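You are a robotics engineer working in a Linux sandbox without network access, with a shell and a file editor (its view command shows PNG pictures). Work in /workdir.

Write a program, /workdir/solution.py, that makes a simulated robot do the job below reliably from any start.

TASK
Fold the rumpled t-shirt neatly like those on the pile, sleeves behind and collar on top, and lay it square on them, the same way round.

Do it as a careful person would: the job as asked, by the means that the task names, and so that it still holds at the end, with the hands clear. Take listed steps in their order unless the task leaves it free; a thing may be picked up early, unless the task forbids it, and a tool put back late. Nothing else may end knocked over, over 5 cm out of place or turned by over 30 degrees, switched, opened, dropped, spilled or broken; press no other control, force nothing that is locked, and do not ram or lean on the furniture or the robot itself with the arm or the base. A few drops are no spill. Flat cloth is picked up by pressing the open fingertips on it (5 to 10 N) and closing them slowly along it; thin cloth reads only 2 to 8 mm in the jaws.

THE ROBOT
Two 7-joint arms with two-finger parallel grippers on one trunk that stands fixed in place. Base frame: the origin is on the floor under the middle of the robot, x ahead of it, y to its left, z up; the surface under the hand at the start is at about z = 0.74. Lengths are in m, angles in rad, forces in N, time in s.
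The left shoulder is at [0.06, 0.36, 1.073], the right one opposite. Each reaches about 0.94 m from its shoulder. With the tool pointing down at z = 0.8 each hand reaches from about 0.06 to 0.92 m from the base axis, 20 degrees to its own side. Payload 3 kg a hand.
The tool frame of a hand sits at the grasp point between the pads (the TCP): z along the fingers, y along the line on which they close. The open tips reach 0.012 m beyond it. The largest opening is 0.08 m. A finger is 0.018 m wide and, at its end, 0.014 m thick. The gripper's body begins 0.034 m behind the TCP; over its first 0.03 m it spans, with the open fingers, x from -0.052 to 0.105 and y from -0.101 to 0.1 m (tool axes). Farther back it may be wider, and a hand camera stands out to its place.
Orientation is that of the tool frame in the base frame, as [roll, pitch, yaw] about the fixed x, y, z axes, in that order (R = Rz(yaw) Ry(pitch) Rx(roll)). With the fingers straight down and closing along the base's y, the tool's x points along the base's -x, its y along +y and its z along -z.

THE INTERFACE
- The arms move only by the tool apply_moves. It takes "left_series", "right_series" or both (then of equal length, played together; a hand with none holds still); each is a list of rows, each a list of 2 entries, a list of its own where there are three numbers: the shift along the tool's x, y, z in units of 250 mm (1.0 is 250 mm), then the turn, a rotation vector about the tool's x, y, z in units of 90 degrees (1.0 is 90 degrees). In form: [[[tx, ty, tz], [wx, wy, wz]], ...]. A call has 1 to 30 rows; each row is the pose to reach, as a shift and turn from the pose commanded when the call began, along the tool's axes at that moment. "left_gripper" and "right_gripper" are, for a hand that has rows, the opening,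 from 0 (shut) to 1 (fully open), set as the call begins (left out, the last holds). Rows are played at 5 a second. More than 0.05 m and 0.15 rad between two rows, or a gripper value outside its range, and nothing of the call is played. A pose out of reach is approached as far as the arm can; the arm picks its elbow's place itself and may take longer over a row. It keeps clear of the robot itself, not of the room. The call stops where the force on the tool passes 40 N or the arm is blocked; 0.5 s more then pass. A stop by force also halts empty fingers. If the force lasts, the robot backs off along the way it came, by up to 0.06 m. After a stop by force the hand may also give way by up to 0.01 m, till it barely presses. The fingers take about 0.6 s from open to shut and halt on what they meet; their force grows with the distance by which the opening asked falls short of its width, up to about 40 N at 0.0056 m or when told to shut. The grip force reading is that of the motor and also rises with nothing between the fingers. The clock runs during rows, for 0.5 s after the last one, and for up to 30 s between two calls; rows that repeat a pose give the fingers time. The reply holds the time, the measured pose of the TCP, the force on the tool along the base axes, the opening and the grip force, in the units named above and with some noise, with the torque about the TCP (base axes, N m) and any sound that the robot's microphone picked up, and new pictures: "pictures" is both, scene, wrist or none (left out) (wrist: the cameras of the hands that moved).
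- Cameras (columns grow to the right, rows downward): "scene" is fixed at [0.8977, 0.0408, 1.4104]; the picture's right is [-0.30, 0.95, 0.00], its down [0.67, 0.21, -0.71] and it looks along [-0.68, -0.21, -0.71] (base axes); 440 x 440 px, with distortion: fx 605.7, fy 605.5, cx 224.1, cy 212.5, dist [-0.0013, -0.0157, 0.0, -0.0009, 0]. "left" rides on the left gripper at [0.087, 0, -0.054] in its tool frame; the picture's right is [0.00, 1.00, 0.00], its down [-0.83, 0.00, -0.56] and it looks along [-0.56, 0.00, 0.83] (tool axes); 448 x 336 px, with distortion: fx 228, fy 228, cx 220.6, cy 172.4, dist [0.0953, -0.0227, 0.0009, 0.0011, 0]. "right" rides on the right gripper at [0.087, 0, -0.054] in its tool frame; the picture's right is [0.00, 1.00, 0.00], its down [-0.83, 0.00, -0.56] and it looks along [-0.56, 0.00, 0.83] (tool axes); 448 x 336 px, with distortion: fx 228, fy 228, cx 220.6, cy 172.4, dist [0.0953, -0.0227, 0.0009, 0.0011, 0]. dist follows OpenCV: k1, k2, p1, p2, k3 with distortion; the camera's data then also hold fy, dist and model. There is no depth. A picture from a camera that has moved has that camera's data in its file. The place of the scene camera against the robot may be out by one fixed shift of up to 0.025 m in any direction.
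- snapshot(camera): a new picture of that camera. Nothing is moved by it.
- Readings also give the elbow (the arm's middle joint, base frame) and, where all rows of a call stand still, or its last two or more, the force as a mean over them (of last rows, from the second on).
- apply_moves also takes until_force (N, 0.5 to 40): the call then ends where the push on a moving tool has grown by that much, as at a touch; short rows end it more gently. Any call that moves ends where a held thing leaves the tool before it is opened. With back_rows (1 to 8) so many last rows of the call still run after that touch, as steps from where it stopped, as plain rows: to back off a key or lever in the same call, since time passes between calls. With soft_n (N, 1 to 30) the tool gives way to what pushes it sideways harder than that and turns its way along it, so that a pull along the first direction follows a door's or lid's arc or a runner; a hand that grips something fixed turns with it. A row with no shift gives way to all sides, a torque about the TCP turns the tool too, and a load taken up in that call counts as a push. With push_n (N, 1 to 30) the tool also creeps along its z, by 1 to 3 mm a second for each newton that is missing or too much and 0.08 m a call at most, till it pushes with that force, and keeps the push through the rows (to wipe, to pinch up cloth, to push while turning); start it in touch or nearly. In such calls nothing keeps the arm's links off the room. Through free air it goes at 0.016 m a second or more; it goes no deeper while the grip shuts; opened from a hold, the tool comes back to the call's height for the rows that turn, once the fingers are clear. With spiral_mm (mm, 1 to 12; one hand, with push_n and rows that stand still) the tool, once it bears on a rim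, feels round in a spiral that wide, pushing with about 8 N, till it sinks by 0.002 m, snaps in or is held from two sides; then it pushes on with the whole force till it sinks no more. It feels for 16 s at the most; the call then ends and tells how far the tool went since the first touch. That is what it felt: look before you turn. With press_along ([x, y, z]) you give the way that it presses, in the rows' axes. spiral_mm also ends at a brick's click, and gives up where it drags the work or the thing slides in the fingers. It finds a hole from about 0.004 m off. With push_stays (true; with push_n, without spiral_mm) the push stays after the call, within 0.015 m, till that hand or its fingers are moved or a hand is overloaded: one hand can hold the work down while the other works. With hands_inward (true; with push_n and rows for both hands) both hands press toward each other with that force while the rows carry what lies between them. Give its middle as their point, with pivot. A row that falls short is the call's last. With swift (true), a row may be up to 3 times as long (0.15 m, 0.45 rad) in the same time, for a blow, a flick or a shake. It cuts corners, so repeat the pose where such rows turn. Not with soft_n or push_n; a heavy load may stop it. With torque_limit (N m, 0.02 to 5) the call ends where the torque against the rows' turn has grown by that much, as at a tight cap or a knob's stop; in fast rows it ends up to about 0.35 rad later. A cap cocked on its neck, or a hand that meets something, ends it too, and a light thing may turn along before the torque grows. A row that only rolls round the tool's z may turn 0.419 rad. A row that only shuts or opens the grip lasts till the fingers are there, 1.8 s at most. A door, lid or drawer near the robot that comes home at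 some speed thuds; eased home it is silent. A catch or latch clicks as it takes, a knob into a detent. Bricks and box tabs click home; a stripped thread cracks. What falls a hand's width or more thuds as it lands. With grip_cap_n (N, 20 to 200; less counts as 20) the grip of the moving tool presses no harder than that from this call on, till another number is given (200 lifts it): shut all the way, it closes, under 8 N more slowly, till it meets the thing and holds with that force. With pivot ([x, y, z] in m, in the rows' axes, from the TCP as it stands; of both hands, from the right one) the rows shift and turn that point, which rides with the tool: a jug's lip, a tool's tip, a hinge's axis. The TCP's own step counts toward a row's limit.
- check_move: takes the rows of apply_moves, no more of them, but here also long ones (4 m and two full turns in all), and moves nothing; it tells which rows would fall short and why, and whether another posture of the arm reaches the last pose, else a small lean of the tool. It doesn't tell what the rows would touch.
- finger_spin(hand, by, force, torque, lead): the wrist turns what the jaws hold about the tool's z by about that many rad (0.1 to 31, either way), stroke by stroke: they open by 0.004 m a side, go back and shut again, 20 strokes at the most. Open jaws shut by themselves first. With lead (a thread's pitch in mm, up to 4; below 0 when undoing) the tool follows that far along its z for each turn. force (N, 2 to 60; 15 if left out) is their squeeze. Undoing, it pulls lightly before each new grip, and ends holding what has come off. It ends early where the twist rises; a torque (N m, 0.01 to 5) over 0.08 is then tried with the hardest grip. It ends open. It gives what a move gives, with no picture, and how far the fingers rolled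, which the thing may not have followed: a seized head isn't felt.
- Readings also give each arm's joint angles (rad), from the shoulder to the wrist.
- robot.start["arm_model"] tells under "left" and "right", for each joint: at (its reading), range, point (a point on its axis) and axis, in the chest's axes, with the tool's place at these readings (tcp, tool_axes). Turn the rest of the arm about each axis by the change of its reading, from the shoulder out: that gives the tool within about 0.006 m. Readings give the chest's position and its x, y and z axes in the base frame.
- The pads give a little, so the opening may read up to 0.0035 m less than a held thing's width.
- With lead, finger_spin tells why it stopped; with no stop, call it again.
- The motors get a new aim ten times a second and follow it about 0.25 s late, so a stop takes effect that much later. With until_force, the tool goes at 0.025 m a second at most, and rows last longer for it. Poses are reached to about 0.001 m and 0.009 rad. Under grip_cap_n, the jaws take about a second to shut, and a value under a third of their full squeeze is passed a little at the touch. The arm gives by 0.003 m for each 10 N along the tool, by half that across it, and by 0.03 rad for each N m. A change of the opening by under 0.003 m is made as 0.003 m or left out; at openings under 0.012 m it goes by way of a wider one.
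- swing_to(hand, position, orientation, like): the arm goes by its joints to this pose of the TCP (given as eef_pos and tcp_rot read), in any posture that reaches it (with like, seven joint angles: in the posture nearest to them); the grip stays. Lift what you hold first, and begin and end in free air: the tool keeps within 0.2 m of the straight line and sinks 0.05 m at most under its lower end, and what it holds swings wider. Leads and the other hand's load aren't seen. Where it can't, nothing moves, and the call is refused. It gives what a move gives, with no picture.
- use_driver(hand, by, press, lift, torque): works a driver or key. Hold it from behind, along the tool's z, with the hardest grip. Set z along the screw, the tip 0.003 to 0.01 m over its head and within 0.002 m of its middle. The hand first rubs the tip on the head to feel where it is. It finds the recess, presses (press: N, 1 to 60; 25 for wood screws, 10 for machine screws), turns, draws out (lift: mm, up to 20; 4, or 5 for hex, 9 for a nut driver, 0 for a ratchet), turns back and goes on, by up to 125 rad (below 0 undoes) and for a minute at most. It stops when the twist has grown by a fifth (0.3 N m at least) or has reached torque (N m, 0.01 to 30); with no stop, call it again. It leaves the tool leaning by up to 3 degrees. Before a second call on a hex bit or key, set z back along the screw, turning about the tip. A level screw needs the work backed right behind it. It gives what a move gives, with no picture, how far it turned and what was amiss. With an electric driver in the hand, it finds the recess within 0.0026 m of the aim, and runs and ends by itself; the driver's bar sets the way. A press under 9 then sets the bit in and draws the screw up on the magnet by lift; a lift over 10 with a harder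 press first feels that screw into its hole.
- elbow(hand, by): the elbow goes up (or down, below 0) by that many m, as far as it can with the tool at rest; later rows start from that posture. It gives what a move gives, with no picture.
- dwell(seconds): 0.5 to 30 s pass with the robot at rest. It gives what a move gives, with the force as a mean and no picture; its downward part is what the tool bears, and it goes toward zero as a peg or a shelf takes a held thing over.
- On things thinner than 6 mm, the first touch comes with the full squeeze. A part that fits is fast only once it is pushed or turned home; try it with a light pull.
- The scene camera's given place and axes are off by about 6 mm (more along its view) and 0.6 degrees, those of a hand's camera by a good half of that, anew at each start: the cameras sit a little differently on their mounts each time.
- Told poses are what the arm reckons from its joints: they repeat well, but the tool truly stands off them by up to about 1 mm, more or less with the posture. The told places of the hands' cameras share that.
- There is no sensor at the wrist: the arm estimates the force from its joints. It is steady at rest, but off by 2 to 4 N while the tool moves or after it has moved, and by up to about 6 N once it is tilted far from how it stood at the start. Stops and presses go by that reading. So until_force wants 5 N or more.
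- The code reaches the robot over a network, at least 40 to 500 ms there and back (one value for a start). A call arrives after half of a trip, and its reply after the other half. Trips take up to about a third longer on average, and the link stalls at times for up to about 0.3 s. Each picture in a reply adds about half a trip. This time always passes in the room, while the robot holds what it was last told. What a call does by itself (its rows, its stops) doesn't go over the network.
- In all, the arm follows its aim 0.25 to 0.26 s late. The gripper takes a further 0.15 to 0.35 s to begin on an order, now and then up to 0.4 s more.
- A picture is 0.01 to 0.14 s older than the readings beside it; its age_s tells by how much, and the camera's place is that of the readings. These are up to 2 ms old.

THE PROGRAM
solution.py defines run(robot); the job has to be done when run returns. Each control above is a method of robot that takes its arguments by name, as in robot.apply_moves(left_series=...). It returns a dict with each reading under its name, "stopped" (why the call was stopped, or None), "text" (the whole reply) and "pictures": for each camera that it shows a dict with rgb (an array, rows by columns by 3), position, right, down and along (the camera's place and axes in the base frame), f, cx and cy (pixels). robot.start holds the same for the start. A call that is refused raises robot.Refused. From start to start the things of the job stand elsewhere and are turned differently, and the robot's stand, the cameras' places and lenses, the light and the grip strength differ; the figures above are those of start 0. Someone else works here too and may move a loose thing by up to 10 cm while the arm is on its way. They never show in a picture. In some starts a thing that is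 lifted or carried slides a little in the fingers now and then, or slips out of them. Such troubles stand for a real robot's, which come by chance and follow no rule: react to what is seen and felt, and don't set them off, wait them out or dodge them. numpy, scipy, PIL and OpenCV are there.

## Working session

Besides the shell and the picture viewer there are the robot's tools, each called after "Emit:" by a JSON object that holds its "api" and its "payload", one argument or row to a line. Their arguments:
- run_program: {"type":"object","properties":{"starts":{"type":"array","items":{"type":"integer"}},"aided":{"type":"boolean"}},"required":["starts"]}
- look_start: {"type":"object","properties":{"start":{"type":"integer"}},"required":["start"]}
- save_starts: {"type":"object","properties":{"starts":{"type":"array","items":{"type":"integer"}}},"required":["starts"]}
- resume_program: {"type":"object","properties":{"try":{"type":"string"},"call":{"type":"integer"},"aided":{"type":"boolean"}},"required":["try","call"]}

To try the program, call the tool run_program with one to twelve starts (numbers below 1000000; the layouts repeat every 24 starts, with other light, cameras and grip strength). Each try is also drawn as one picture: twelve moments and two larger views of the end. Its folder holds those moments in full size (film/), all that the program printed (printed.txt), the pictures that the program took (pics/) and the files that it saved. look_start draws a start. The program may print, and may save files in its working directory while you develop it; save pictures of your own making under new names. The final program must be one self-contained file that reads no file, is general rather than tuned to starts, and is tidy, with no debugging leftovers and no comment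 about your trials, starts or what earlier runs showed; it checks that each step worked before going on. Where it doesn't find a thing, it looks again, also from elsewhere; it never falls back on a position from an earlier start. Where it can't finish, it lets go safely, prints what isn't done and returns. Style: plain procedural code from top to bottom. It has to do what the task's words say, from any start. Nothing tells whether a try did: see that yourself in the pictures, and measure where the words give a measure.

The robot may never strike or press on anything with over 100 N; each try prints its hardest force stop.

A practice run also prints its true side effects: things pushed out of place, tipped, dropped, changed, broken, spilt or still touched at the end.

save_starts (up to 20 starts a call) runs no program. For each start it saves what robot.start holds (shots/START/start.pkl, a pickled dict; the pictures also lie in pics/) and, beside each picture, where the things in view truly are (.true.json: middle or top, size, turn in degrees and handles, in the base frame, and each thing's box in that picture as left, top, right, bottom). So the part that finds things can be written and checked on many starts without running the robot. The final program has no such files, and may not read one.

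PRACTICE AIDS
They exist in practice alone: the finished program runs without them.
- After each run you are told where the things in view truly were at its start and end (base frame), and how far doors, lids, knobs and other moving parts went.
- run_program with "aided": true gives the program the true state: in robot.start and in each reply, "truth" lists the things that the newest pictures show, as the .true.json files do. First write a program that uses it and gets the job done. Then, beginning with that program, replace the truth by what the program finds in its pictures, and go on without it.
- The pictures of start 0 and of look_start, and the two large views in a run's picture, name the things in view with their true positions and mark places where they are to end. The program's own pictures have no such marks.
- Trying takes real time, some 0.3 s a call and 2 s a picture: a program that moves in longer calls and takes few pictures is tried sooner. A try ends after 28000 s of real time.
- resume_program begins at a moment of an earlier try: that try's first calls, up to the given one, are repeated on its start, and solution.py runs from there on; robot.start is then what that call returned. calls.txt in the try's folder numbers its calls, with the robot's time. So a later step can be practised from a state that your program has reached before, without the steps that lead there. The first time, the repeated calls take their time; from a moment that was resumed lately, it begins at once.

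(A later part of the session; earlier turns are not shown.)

View /workdir/tmp/m.png

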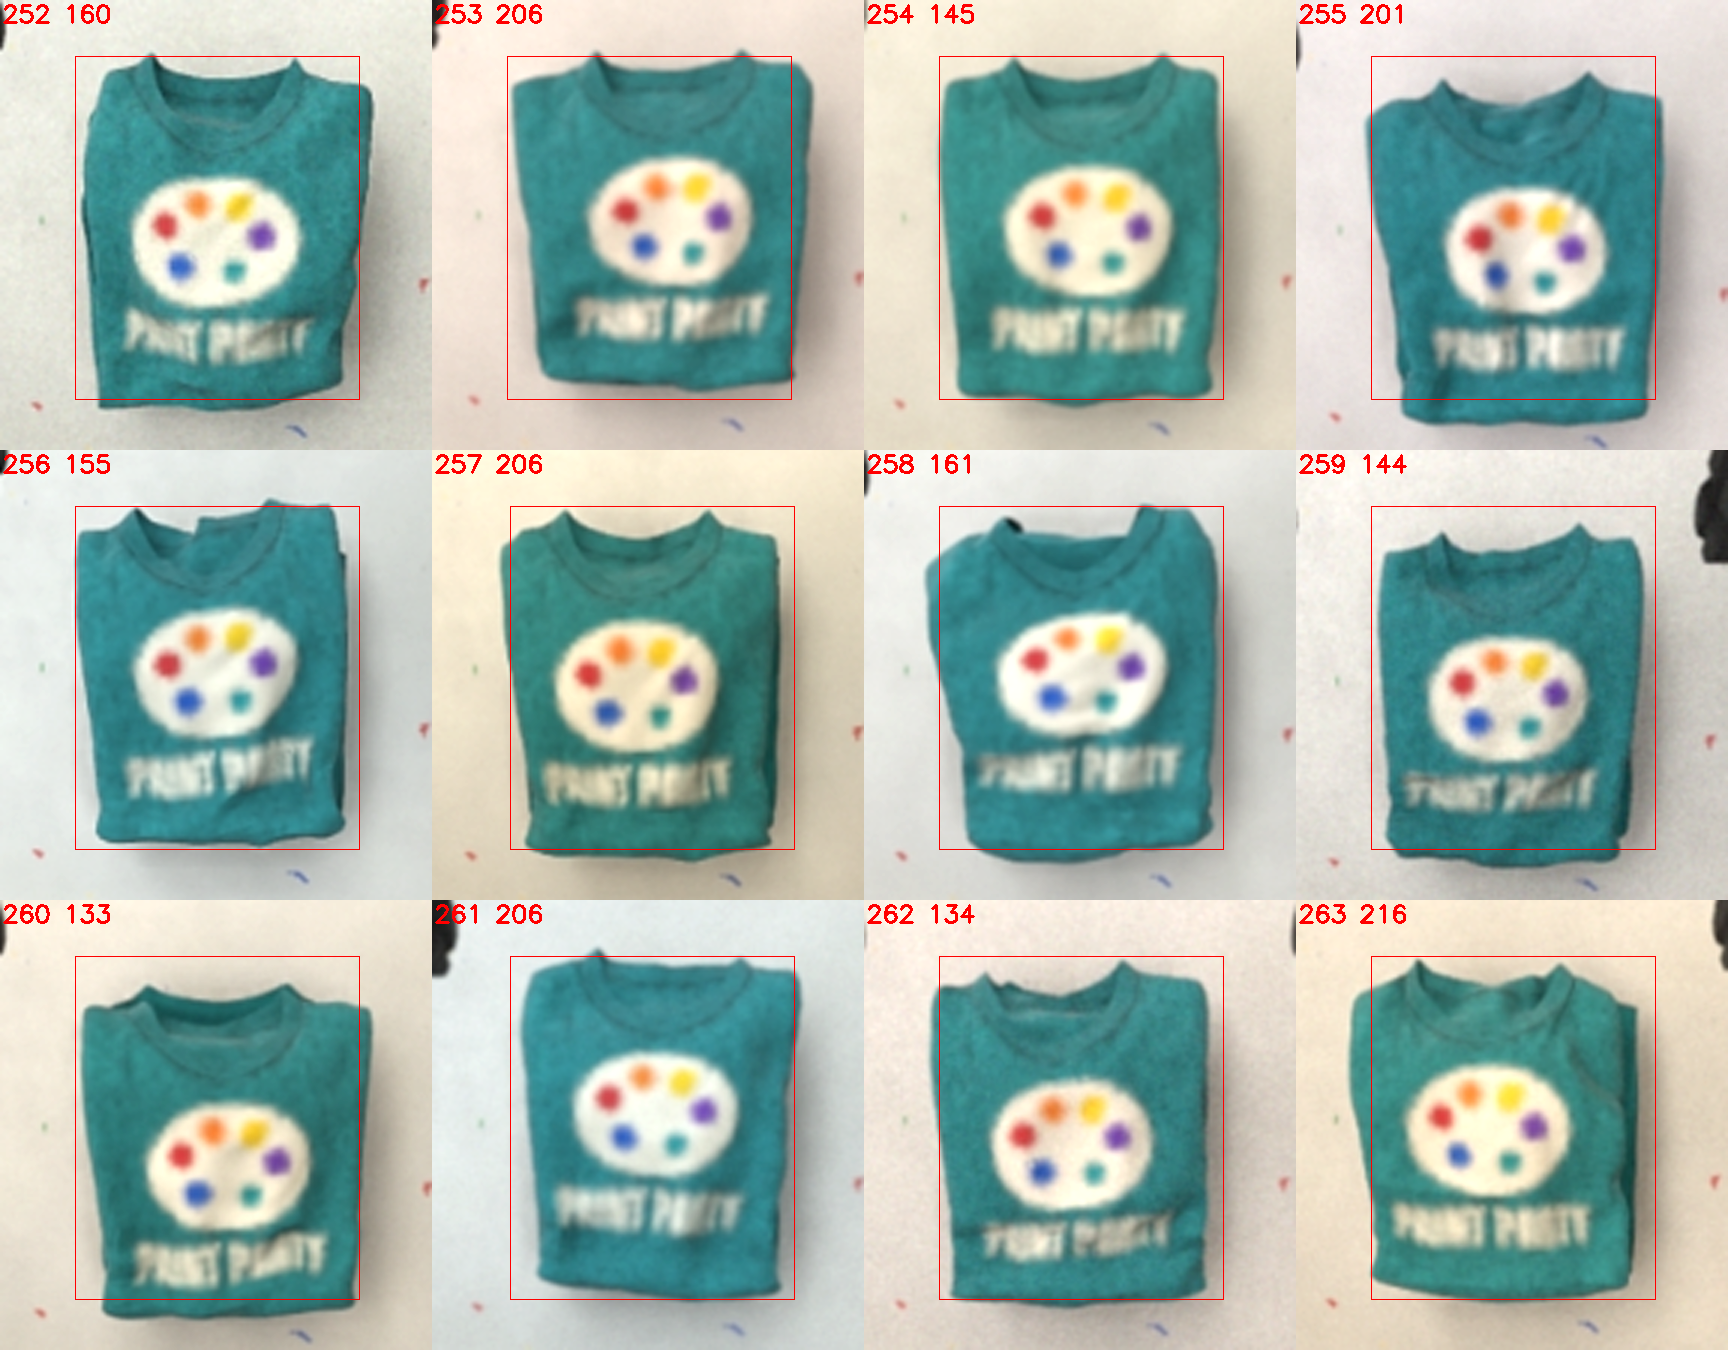

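```bash
cd /workdir; ls runs/045_start259/film; cat dev/endshow.py; python3 dev/fin.py 045 6 300 x; cp tmp/m.png tmp/m1.png
```

```text
00_0s.png
01_20s.png
02_39s.png
03_55s.png
04_79s.png
05_105s.png
06_134s.png
07_160s.png
08_192s.png
09_217s.png
10_256s.png
11_294s.png
import sys,glob,pickle,re
args=sys.argv[1:]; sys.argv=['x']
exec(open('/workdir/dev/show.py').read().split("if __name__")[0])
exec(open('/workdir/dev/p3_steps.py').read())
ims=[]
def corners(d):
    for t in d['truth'] or []:
        if 'folded' not in t['name'] and 'shirt' in t['name']:
            return t
for run in args[0].split(','):
  for dd in sorted(glob.glob(f'/workdir/runs/{run}_*'),key=lambda d:int(re.findall(r'\d+',d.split('start')[-1])[0])):
    for f in sorted(glob.glob(dd+'/*_end_*.pkl')):
        d=pickle.load(open(f,'rb')); S.update(d['S']); pf=pile_frame()
        top=map_of(d['pic'],S['pile']['top']+0.015)
        k=3; c=to_px(S['pile']['middle']).astype(int)
        im=cv2.resize(top[c[1]-75:c[1]+75,c[0]-72:c[0]+72],None,fx=k,fy=k,interpolation=cv2.INTER_CUBIC)
        im=np.clip(im*(235/max(np.percentile(im,85),60)),0,255).astype(np.uint8)[:,:,::-1].copy()
        P=lambda xy:((to_px(xy)-c+[72,75]+0.5)*k).astype(np.int32)
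        cv2.polylines(im,[P(place(pf,[[-.0945,0],[.0945,0],[.0945,FOLDED],[-.0945,FOLDED]]))],True,(0,0,255),1)
        cv2.putText(im,dd.split('/')[-1].replace('start',''),(2,22),0,0.8,(0,0,255),2)
        ims.append(cv2.resize(im,None,fx=int(args[2])/450,fy=int(args[2])/450,interpolation=cv2.INTER_AREA))
        if len(args)>3:
            for g in sorted(glob.glob(dd+'/*.pkl')):
                if re.search('hang|end',g):
                    t=corners(pickle.load(open(g,'rb')))
                    if t:
                        key=[k for k in t if 'corner' in k][0]
                        pts=np.array(t[key]); print(g.split('runs/')[1][:-4],[(*np.round(unplace(pf,p[:2])*1000).astype(int).tolist(),int(p[2]*1000)) for p in pts])
            print('   ',[l.strip()[-130:] for l in open(dd+'/log.txt') if l.startswith('strip')][-1:])
mont(ims,'/workdir/tmp/m.png',int(args[1]),int(args[2]))
```

View /workdir/tmp/m1.png

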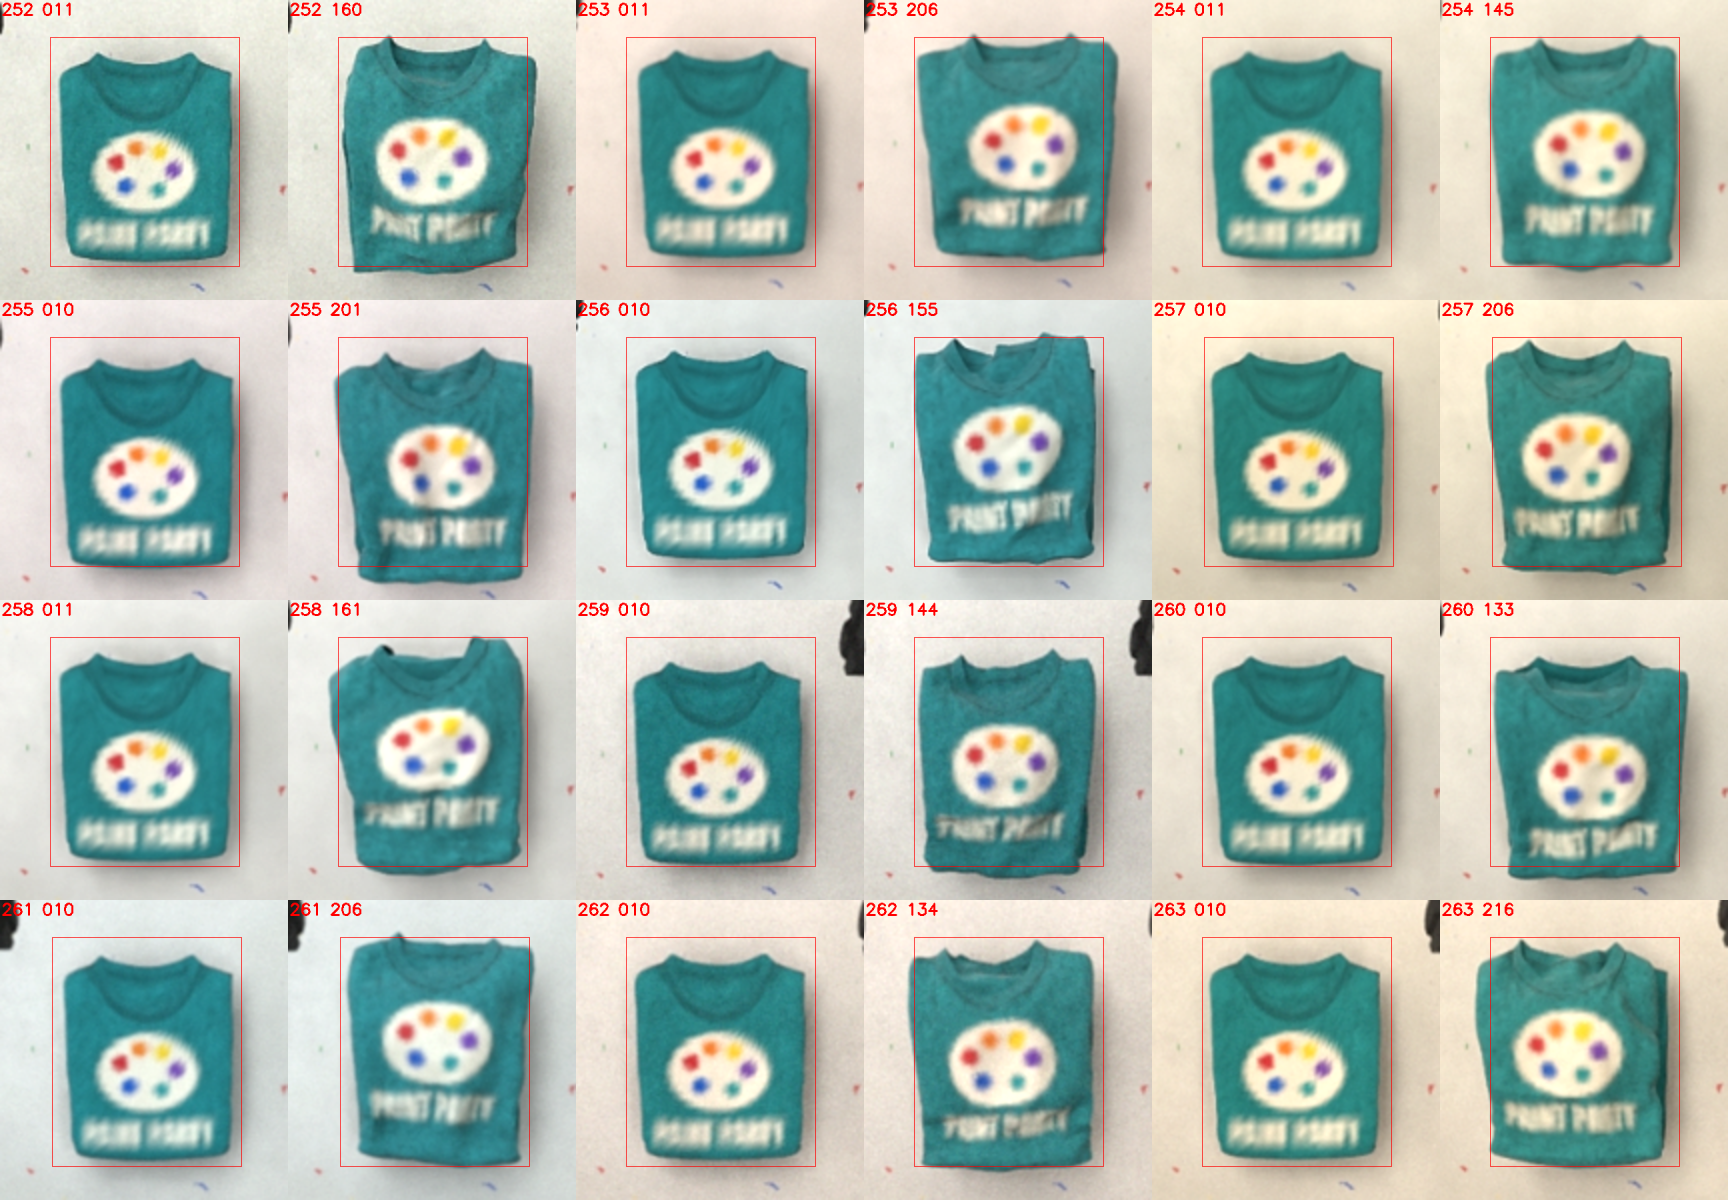

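View /workdir/runs/045_start259/film.png

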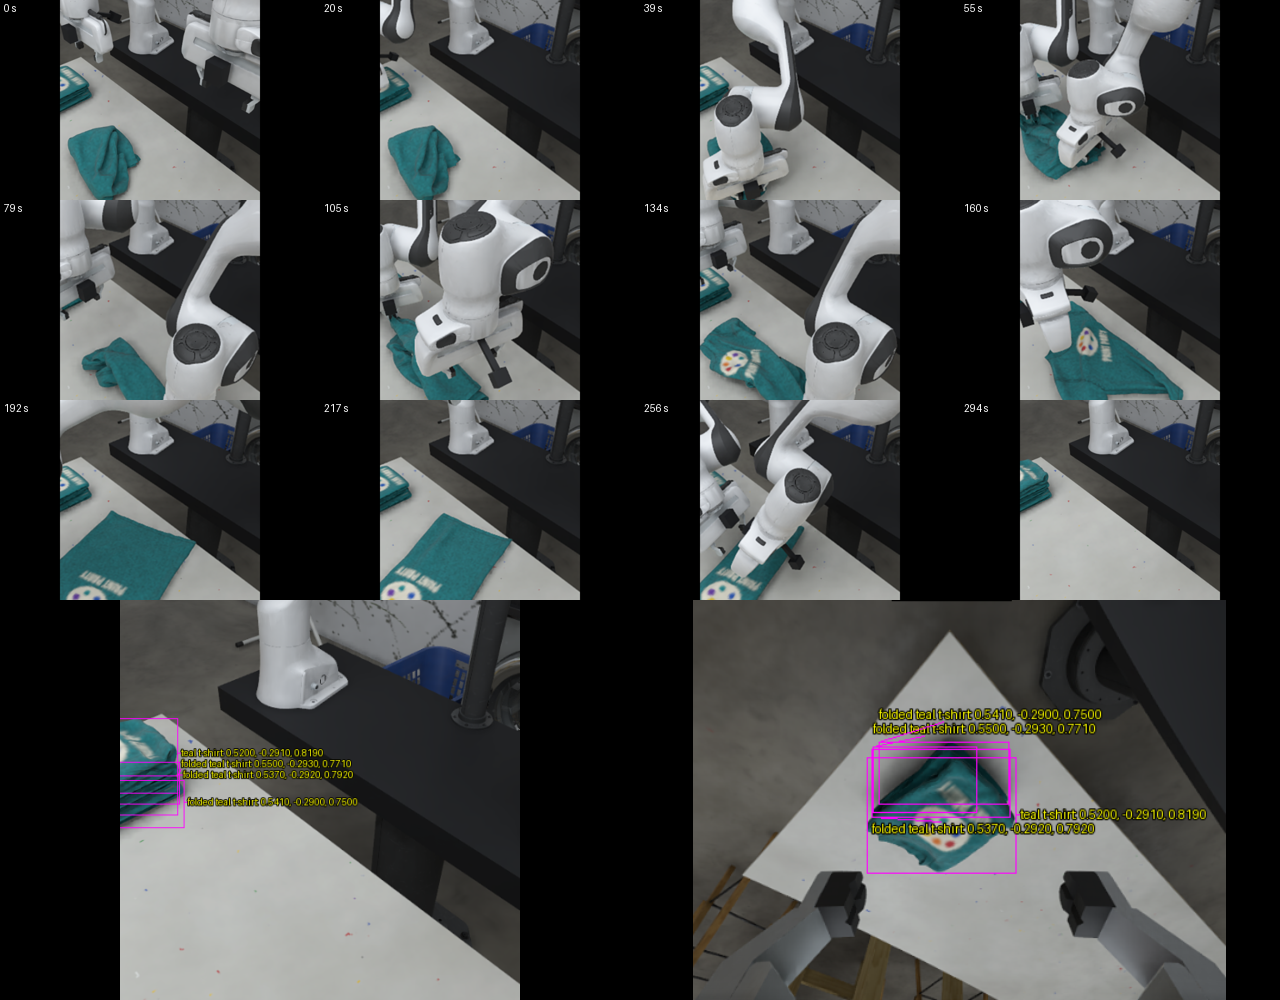

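```bash
cd /workdir; python3 - <<'E'
from PIL import Image
import glob
ims=[]
for s in (252,256,261,255,259,262):
    f=sorted(glob.glob(f'runs/045_start{s}/film/*.png'))[-1]; im=Image.open(f).convert('RGB'); print(im.size)
    ims.append(im.crop((0,60,200,260)).resize((600,600),Image.LANCZOS))
W=Image.new('RGB',(1800,1200))
for i,im in enumerate(ims): W.paste(im,(600*(i%3),600*(i//3)))
W.save('tmp/m.png')
E
```

```text
(640, 400)
(640, 400)
(640, 400)
(640, 400)
(640, 400)
(640, 400)
```

View /workdir/tmp/m.png

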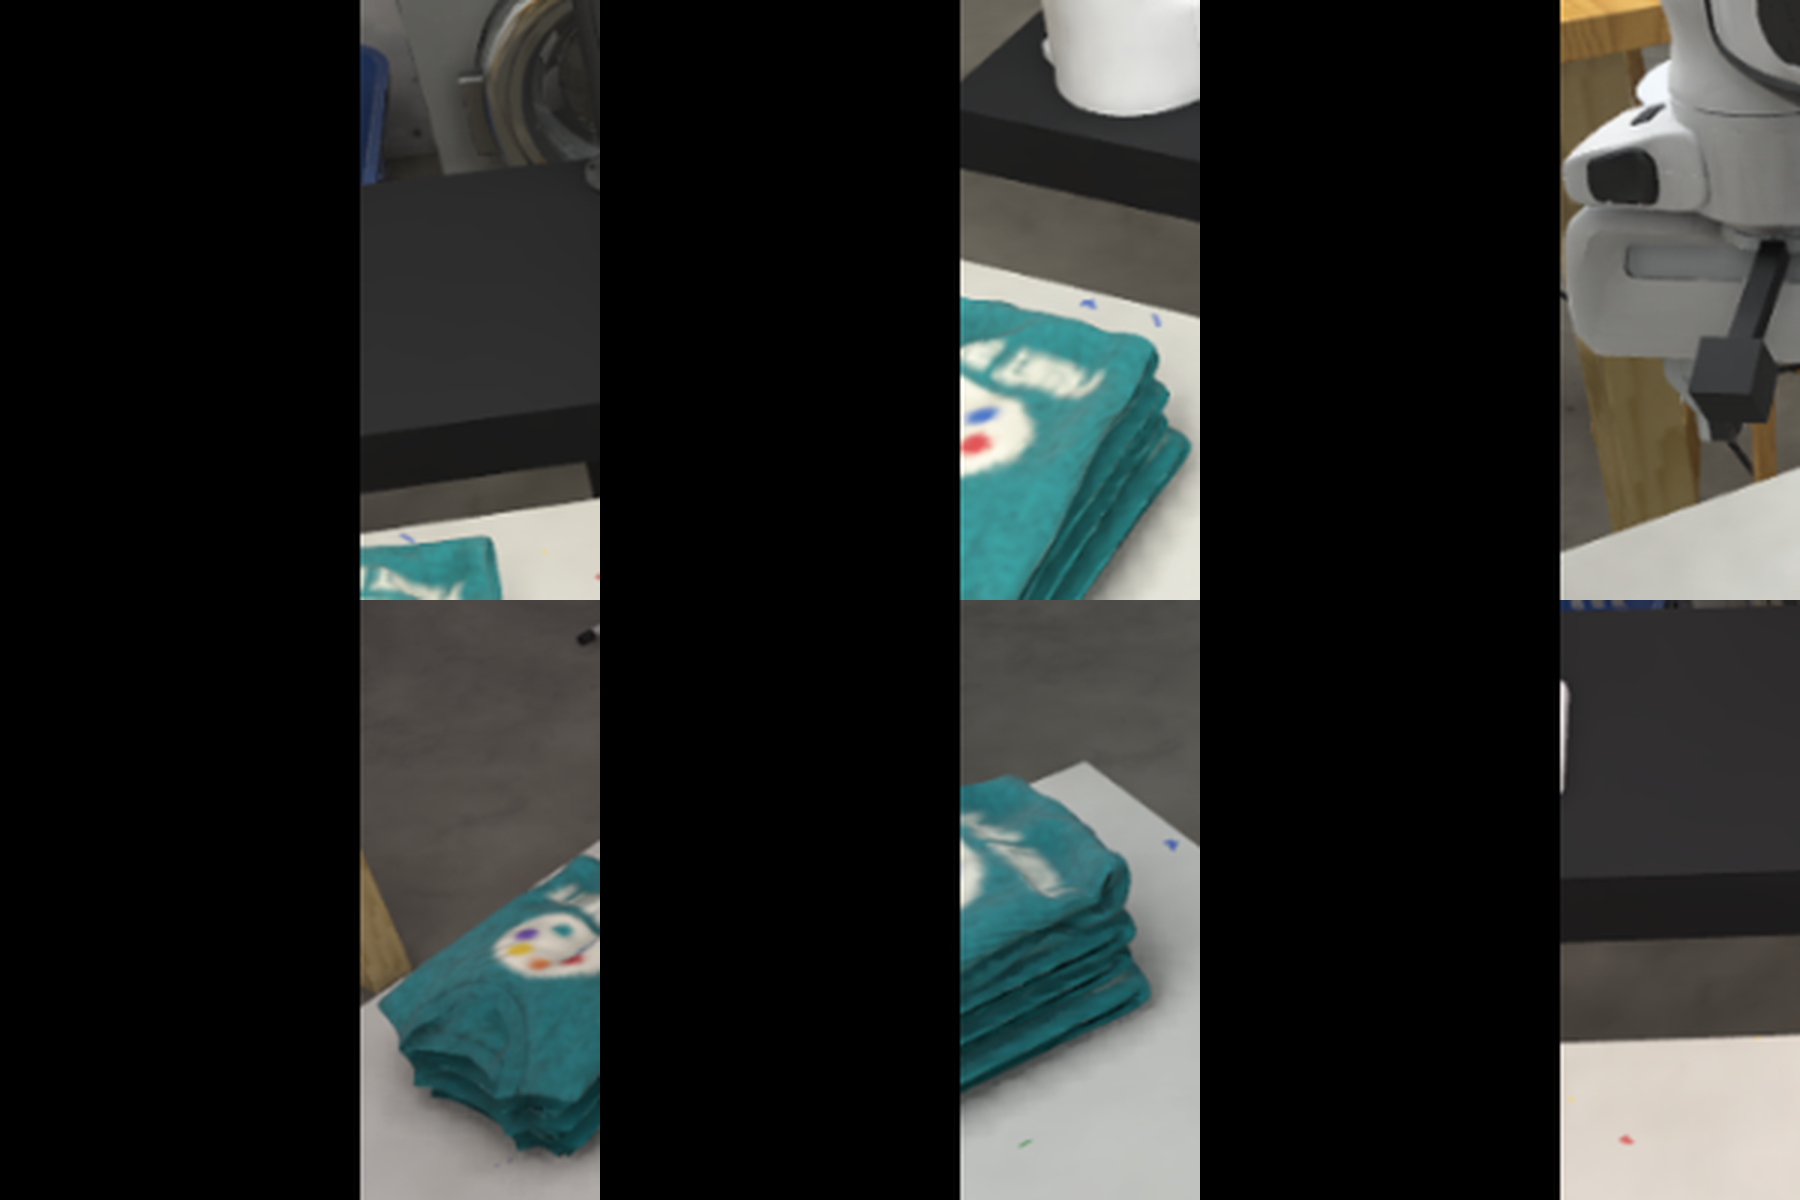

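```bash
cd /workdir; python3 - <<'E'
from PIL import Image
import glob
W=Image.new('RGB',(1600,1200))
for i,s in enumerate(range(252,264)):
    f=sorted(glob.glob(f'runs/045_start{s}/film/*.png'))[-1]; im=Image.open(f).convert('RGB')
    W.paste(im.crop((120,0,520,400)),(400*(i%4),400*(i//4)))
W.save('tmp/m.png')
E
ls runs/045_start259/pics | tail -5; ls runs/045_start259
```

```text
125_left.png
127_right.json
127_right.png
144_right.json
144_right.png
calls.txt
film
film.png
pics
printed.txt
solution.py
```

View /workdir/tmp/m.png

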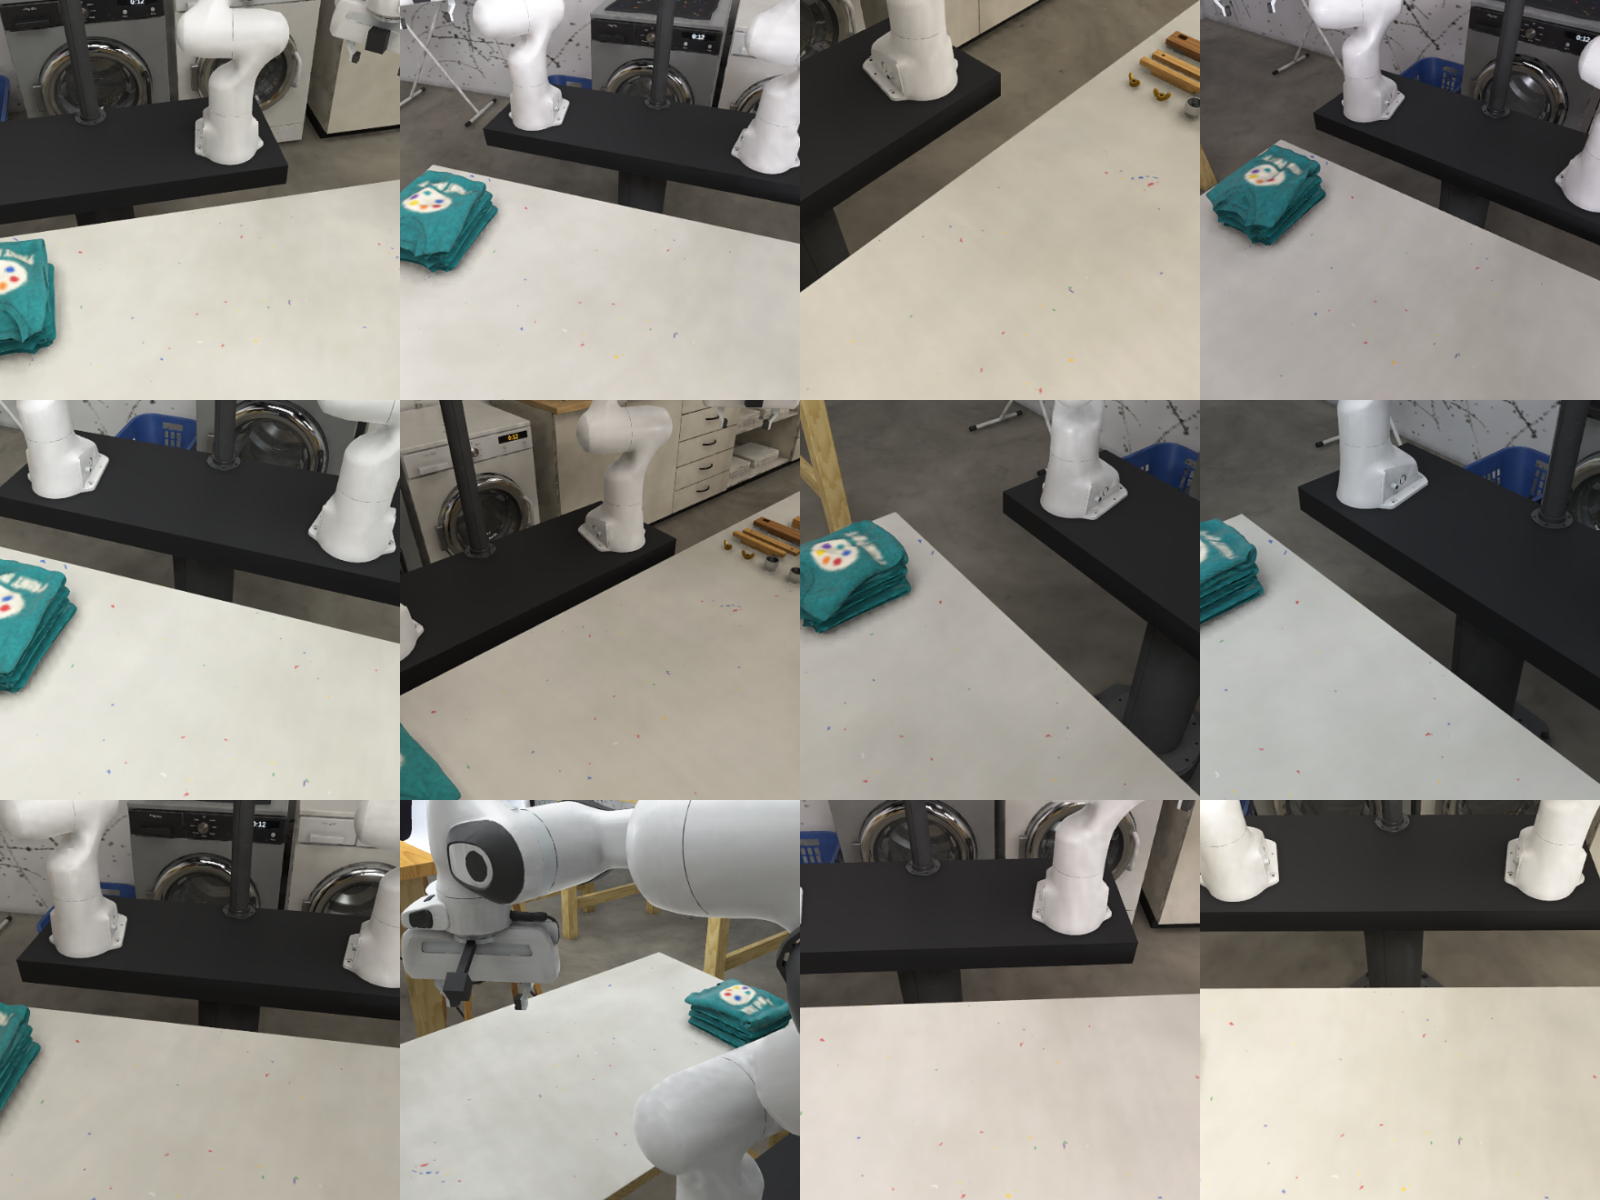

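```bash
cd /workdir; cat dev/p2_vision.py; grep -n "fold_line" dev/*.py | grep -v "^dev/x_"; grep -n -A2 "def fold_line" dev_0*/p3_steps.py | grep interp
```

```text
# ---------------------------------------------------------------- pictures
# Pictures are redrawn as maps of a level plane: up is +x, left is +y.

RES, X0, X1, Y0, Y1 = 0.002, 0.12, 1.16, -0.80, 0.90
MAP = (round((X1 - X0) / RES), round((Y1 - Y0) / RES))


def to_xy(px):
    px = np.asarray(px, float)
    return np.stack([X1 - px[..., 1] * RES, Y1 - px[..., 0] * RES], -1)


def to_px(xy):
    xy = np.asarray(xy, float)
    return np.stack([(Y1 - xy[..., 1]) / RES, (X1 - xy[..., 0]) / RES], -1)


GRID = to_xy(np.stack(np.meshgrid(np.arange(MAP[1]), np.arange(MAP[0])), -1))


def map_of(pic, z):
    d = np.dstack([GRID, np.full(MAP, z)]) - pic["position"]
    depth = np.maximum(d @ pic["along"], 1e-6)
    x, y = d @ pic["right"] / depth, d @ pic["down"] / depth
    k1, k2, p1, p2, k3 = pic["dist"]
    r2 = np.minimum(x * x + y * y, 3.0)
    gain = 1 + k1 * r2 + k2 * r2 ** 2 + k3 * r2 ** 3
    u = (x * gain + 2 * p1 * x * y + p2 * (r2 + 2 * x * x)) * pic["f"] + pic["cx"]
    v = (y * gain + 2 * p2 * x * y + p1 * (r2 + 2 * y * y)) * pic["fy"] + pic["cy"]
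    u[r2 > 2.2] = -10
    return cv2.remap(pic["rgb"], u.astype(np.float32), v.astype(np.float32), cv2.INTER_LINEAR)


def raster(outline):
    return cv2.fillPoly(np.zeros(MAP, np.uint8), [np.round(to_px(outline) * 8).astype(np.int32)], 1, shift=3) > 0


def area_of(outline):
    return cv2.contourArea(outline.astype(np.float32))


def dyed(rgb):
    """Where the picture has the shirts' colour."""
    f = cv2.GaussianBlur(rgb.astype(np.float32), (0, 0), 0.8)
    return (f[..., 1] + f[..., 2] - 2 * f[..., 0]) / (f.sum(-1) + 15) > 0.24


def grown(mask, radius):
    return cv2.distanceTransform((~mask).astype(np.uint8), cv2.DIST_L2, 5) * RES <= radius


def shrunk(mask, radius):
    return ~grown(~mask, radius)


def patches(mask):
    """The mask without specks and small gaps."""
    return shrunk(grown(cv2.morphologyEx(mask.astype(np.uint8), cv2.MORPH_OPEN, np.ones((3, 3))) > 0, 0.016), 0.016)


def bridged(rgb, mask):
    """The mask with those bays filled where the print runs over an edge."""
    f = cv2.GaussianBlur(rgb.astype(np.float32), (0, 0), 0.8)
    hue = f / (f.sum(-1, keepdims=True) + 15)
    bare = np.median(hue[grown(mask, 0.05) & ~mask], axis=0) if mask.any() else 0
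    inked = (abs(hue - bare).sum(-1) > 0.1) & (f.sum(-1) > 120) & ~grown(mask, 0.005)
    count, bays = cv2.connectedComponents((shrunk(grown(mask, 0.15), 0.15) & ~grown(mask, 0.002)).astype(np.uint8))
    for bay in np.flatnonzero(np.bincount(bays[inked], minlength=count)[1:] > 20) + 1:
        mask = mask | raster(cv2.convexHull(GRID[grown(bays == bay, 0.003)].astype(np.float32))[:, 0])
    return mask


def outlines(mask):
    """The outlines of the patches, largest first."""
    found = [to_xy(c[:, 0]) for c in cv2.findContours(mask.astype(np.uint8), cv2.RETR_EXTERNAL, cv2.CHAIN_APPROX_NONE)[0]]
    return sorted((c for c in found if area_of(c) > 0.006), key=area_of, reverse=True)


def view_pose(xy, height, slant):
    """The pose from which a hand's camera, at that height and slanting forward so far, has xy in its middle."""
    q = pose([0, 0], 0, 0, (0, 34 - slant))
    q[:3] = np.array([xy[0] - height * np.tan(np.radians(slant)), xy[1], S["table"] + height]) - axes(q) @ [0.087, 0, -0.054]
    return q


def picture(hand):
    return S["robot"].snapshot(camera=hand)["pictures"][hand]


# ---------------------------------------------------------------- the shirt's pattern
# (u, v) are across the shirt from its middle, and down it from the tips of the collar.

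HALF = np.array([[0, 0.018], [0.028, 0.014], [0.05, 0.0], [0.092, 0.022], [0.135, 0.045], [0.19, 0.078],
                 [0.242, 0.112], [0.194, 0.192], [0.157, 0.183], [0.152, 0.432], [0, 0.432]])
PATTERN = np.vstack([HALF, HALF[-2:0:-1] * [-1, 1]])
LENGTH = HALF[-1, 1]
FOLDED = 0.53 * LENGTH         # from the collar to the fold across


def resample(outline, step=0.005):
    """Evenly spaced points of a closed outline, and their outward normals."""
    q = np.vstack([outline, outline[:1]])
    s = np.r_[0, np.cumsum(np.linalg.norm(np.diff(q, axis=0), axis=1))]
    t = np.arange(0, s[-1] - step / 2, step)
    p = np.column_stack([np.interp(t, s, q[:, 0]), np.interp(t, s, q[:, 1])])
    d = np.roll(p, -2, 0) - np.roll(p, 2, 0)
    n = np.column_stack([d[:, 1], -d[:, 0]]) / np.maximum(np.linalg.norm(d, axis=1, keepdims=True), 1e-9)
    return p, n * np.sign(np.sum(q[:-1, 0] * q[1:, 1] - q[1:, 0] * q[:-1, 1]))


EDGE, NORMAL = resample(PATTERN)


def rot2(angle):
    c, s = along(angle)
    return np.array([[c, -s], [s, c]])


def place(frame, uv):
    """Pattern to base; a frame is [x, y of the collar, heading in which the collar points]; +u is then to the left."""
    return np.asarray(uv, float) @ rot2(frame[2] + 90).T + frame[:2]


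def unplace(frame, xy):
    return (np.asarray(xy, float) - frame[:2]) @ rot2(frame[2] + 90)


def match(frame, edge, normal, points, normals):
    P, N = place(frame, edge), normal @ rot2(frame[2] + 90).T
    D = np.linalg.norm(P[:, None] - points[None], axis=2) + 0.05 * (N @ normals.T < 0.75)
    return P, N, points[D.argmin(1)], D.min(1)


def refine(frame, edge, normal, points, normals):
    frame = np.array(frame, float)
    for scale in (0.02, 0.015, 0.01, 0.01, 0.007, 0.007):
        P, N, Q, d = match(frame, edge, normal, points, normals)
        w = np.exp(-0.5 * (d / scale) ** 2) + 1e-9
        c = w @ P / w.sum()
        A = np.column_stack([N, N[:, 1] * (P - c)[:, 0] - N[:, 0] * (P - c)[:, 1]])
        x = np.linalg.solve((A.T * w) @ A + np.diag([0.3, 0.3, 0.003]), (A.T * w) @ np.sum((Q - P) * N, 1))
        frame[:2] = rot2(np.degrees(x[2])) @ (frame[:2] - c) + c + x[:2]
        frame[2] = wrap(frame[2] + np.degrees(x[2]))
    return frame


def fit_pattern(outline):
    """Lays the flat pattern where it explains most of the outline."""
    points, normals = resample(outline)
    weight = np.where(EDGE[:, 1] < 0.2, 1.0, 0.6)
    cloth, middle, seeds, best = raster(outline), outline.mean(0), [], None
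    for angle in range(0, 360, 6):
        R = rot2(angle + 90)
        i, j = np.nonzero(NORMAL @ R.T @ normals.T > 0.97)
        t = points[j] - (EDGE[i] - [0, 0.2]) @ R.T - middle
        votes = cv2.GaussianBlur(np.histogram2d(t[:, 0], t[:, 1], 75, [[-0.3, 0.3]] * 2, weights=weight[i])[0], (0, 0), 1.0)
        peak = (np.array(np.unravel_index(votes.argmax(), votes.shape)) + 0.5) * 0.008 - 0.3
        seeds.append((votes.max(), [*(middle + peak - R @ [0, 0.2]), angle]))
    for _, frame in sorted(seeds, reverse=True)[:16]:
        frame = refine(frame, EDGE, NORMAL, points, normals)
        off = match(frame, EDGE, NORMAL, points, normals)[3]
        flat = raster(place(frame, PATTERN))
        outside = (cloth & ~flat).sum() / cloth.sum()
        score = weight @ np.exp(-0.5 * (off / 0.008) ** 2) / weight.sum() - 0.5 * outside
        if best is None or score > best["score"]:
            best = dict(frame=frame, score=score, outside=outside, cover=(cloth & flat).sum() / flat.sum())
    return dict(best, sure=best["cover"] > 0.44 and best["score"] > (0.27 if best["cover"] > 0.7 else 0.33))


def crossing(uv, axis, value):
    """The least and the greatest other coordinate at which an outline passes that u (axis 0) or v (axis 1)."""
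    on = uv[abs(uv[:, axis] - value) < 0.004, 1 - axis]
    if not len(on):
        raise Trouble("the shirt is out of shape")
    return np.array([on.min(), on.max()])


def neck_of(outline, frame):
    """The middle between the collar's tips, and how far the outline there strays from the pattern."""
    points, normals = resample(outline)
    uv = unplace(frame, points)
    collar = (abs(EDGE[:, 0]) < 0.08) & (EDGE[:, 1] < 0.1)
    top = uv[abs(uv[:, 0]) < 0.07, 1].min(initial=LENGTH)
    found = [refine([*place(frame, [u, top]), frame[2]], EDGE[collar], NORMAL[collar], points, normals) for u in (-0.02, 0, 0.02)]
    misfit = [match(f, EDGE[collar], NORMAL[collar], points, normals)[3].mean() for f in found]
    return found[np.argmin(misfit)][:2], min(misfit)
dev/mock.py:49:                sd=L['tuck']['s']; uv=G['unplace'](s.f,s.shirt); uv=G['resample'](uv)[0]; uv[:,0]=sd*np.minimum(sd*uv[:,0],G['fold_line'](uv[:,1])+.002); s.f[:2]=place(s.f,[sd*L['tuck']['drag'],0]); s.shirt=place(s.f,uv); s.pr=place(s.f,PRINT)
dev/p3_steps.py:359:def fold_line(v):
dev/p3_steps.py:366:    uv, (u0, u1) = unplace(frame, outline), s * fold_line([0, LENGTH])
dev/p3_steps.py:404:    stray = sides_of(outline, frame)[0] + fold_line(STATIONS) + 0.002
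dev/p3_steps.py:418:    if abs(abs(edges) - fold_line(STATIONS) - 0.002).max() > 0.02 or abs(off_centre) > 0.02 or abs(uv[:, 1].max() - LENGTH) > 0.025:
dev_024/p3_steps.py-335-    return np.interp(v, [0.04, 0.41], V["line"])
dev_026/p3_steps.py-358-    return np.interp(v, [0.04, 0.41], [0.082, 0.078])
dev_033/p3_steps.py-361-    return np.interp(v, [0.04, 0.41], V["line"])
dev_039/p3_steps.py-361-    return np.interp(v, [0.04, 0.41], V["line"])
dev_040/p3_steps.py-361-    return np.interp(v, [0.04, 0.41], [0.082, 0.078])
```

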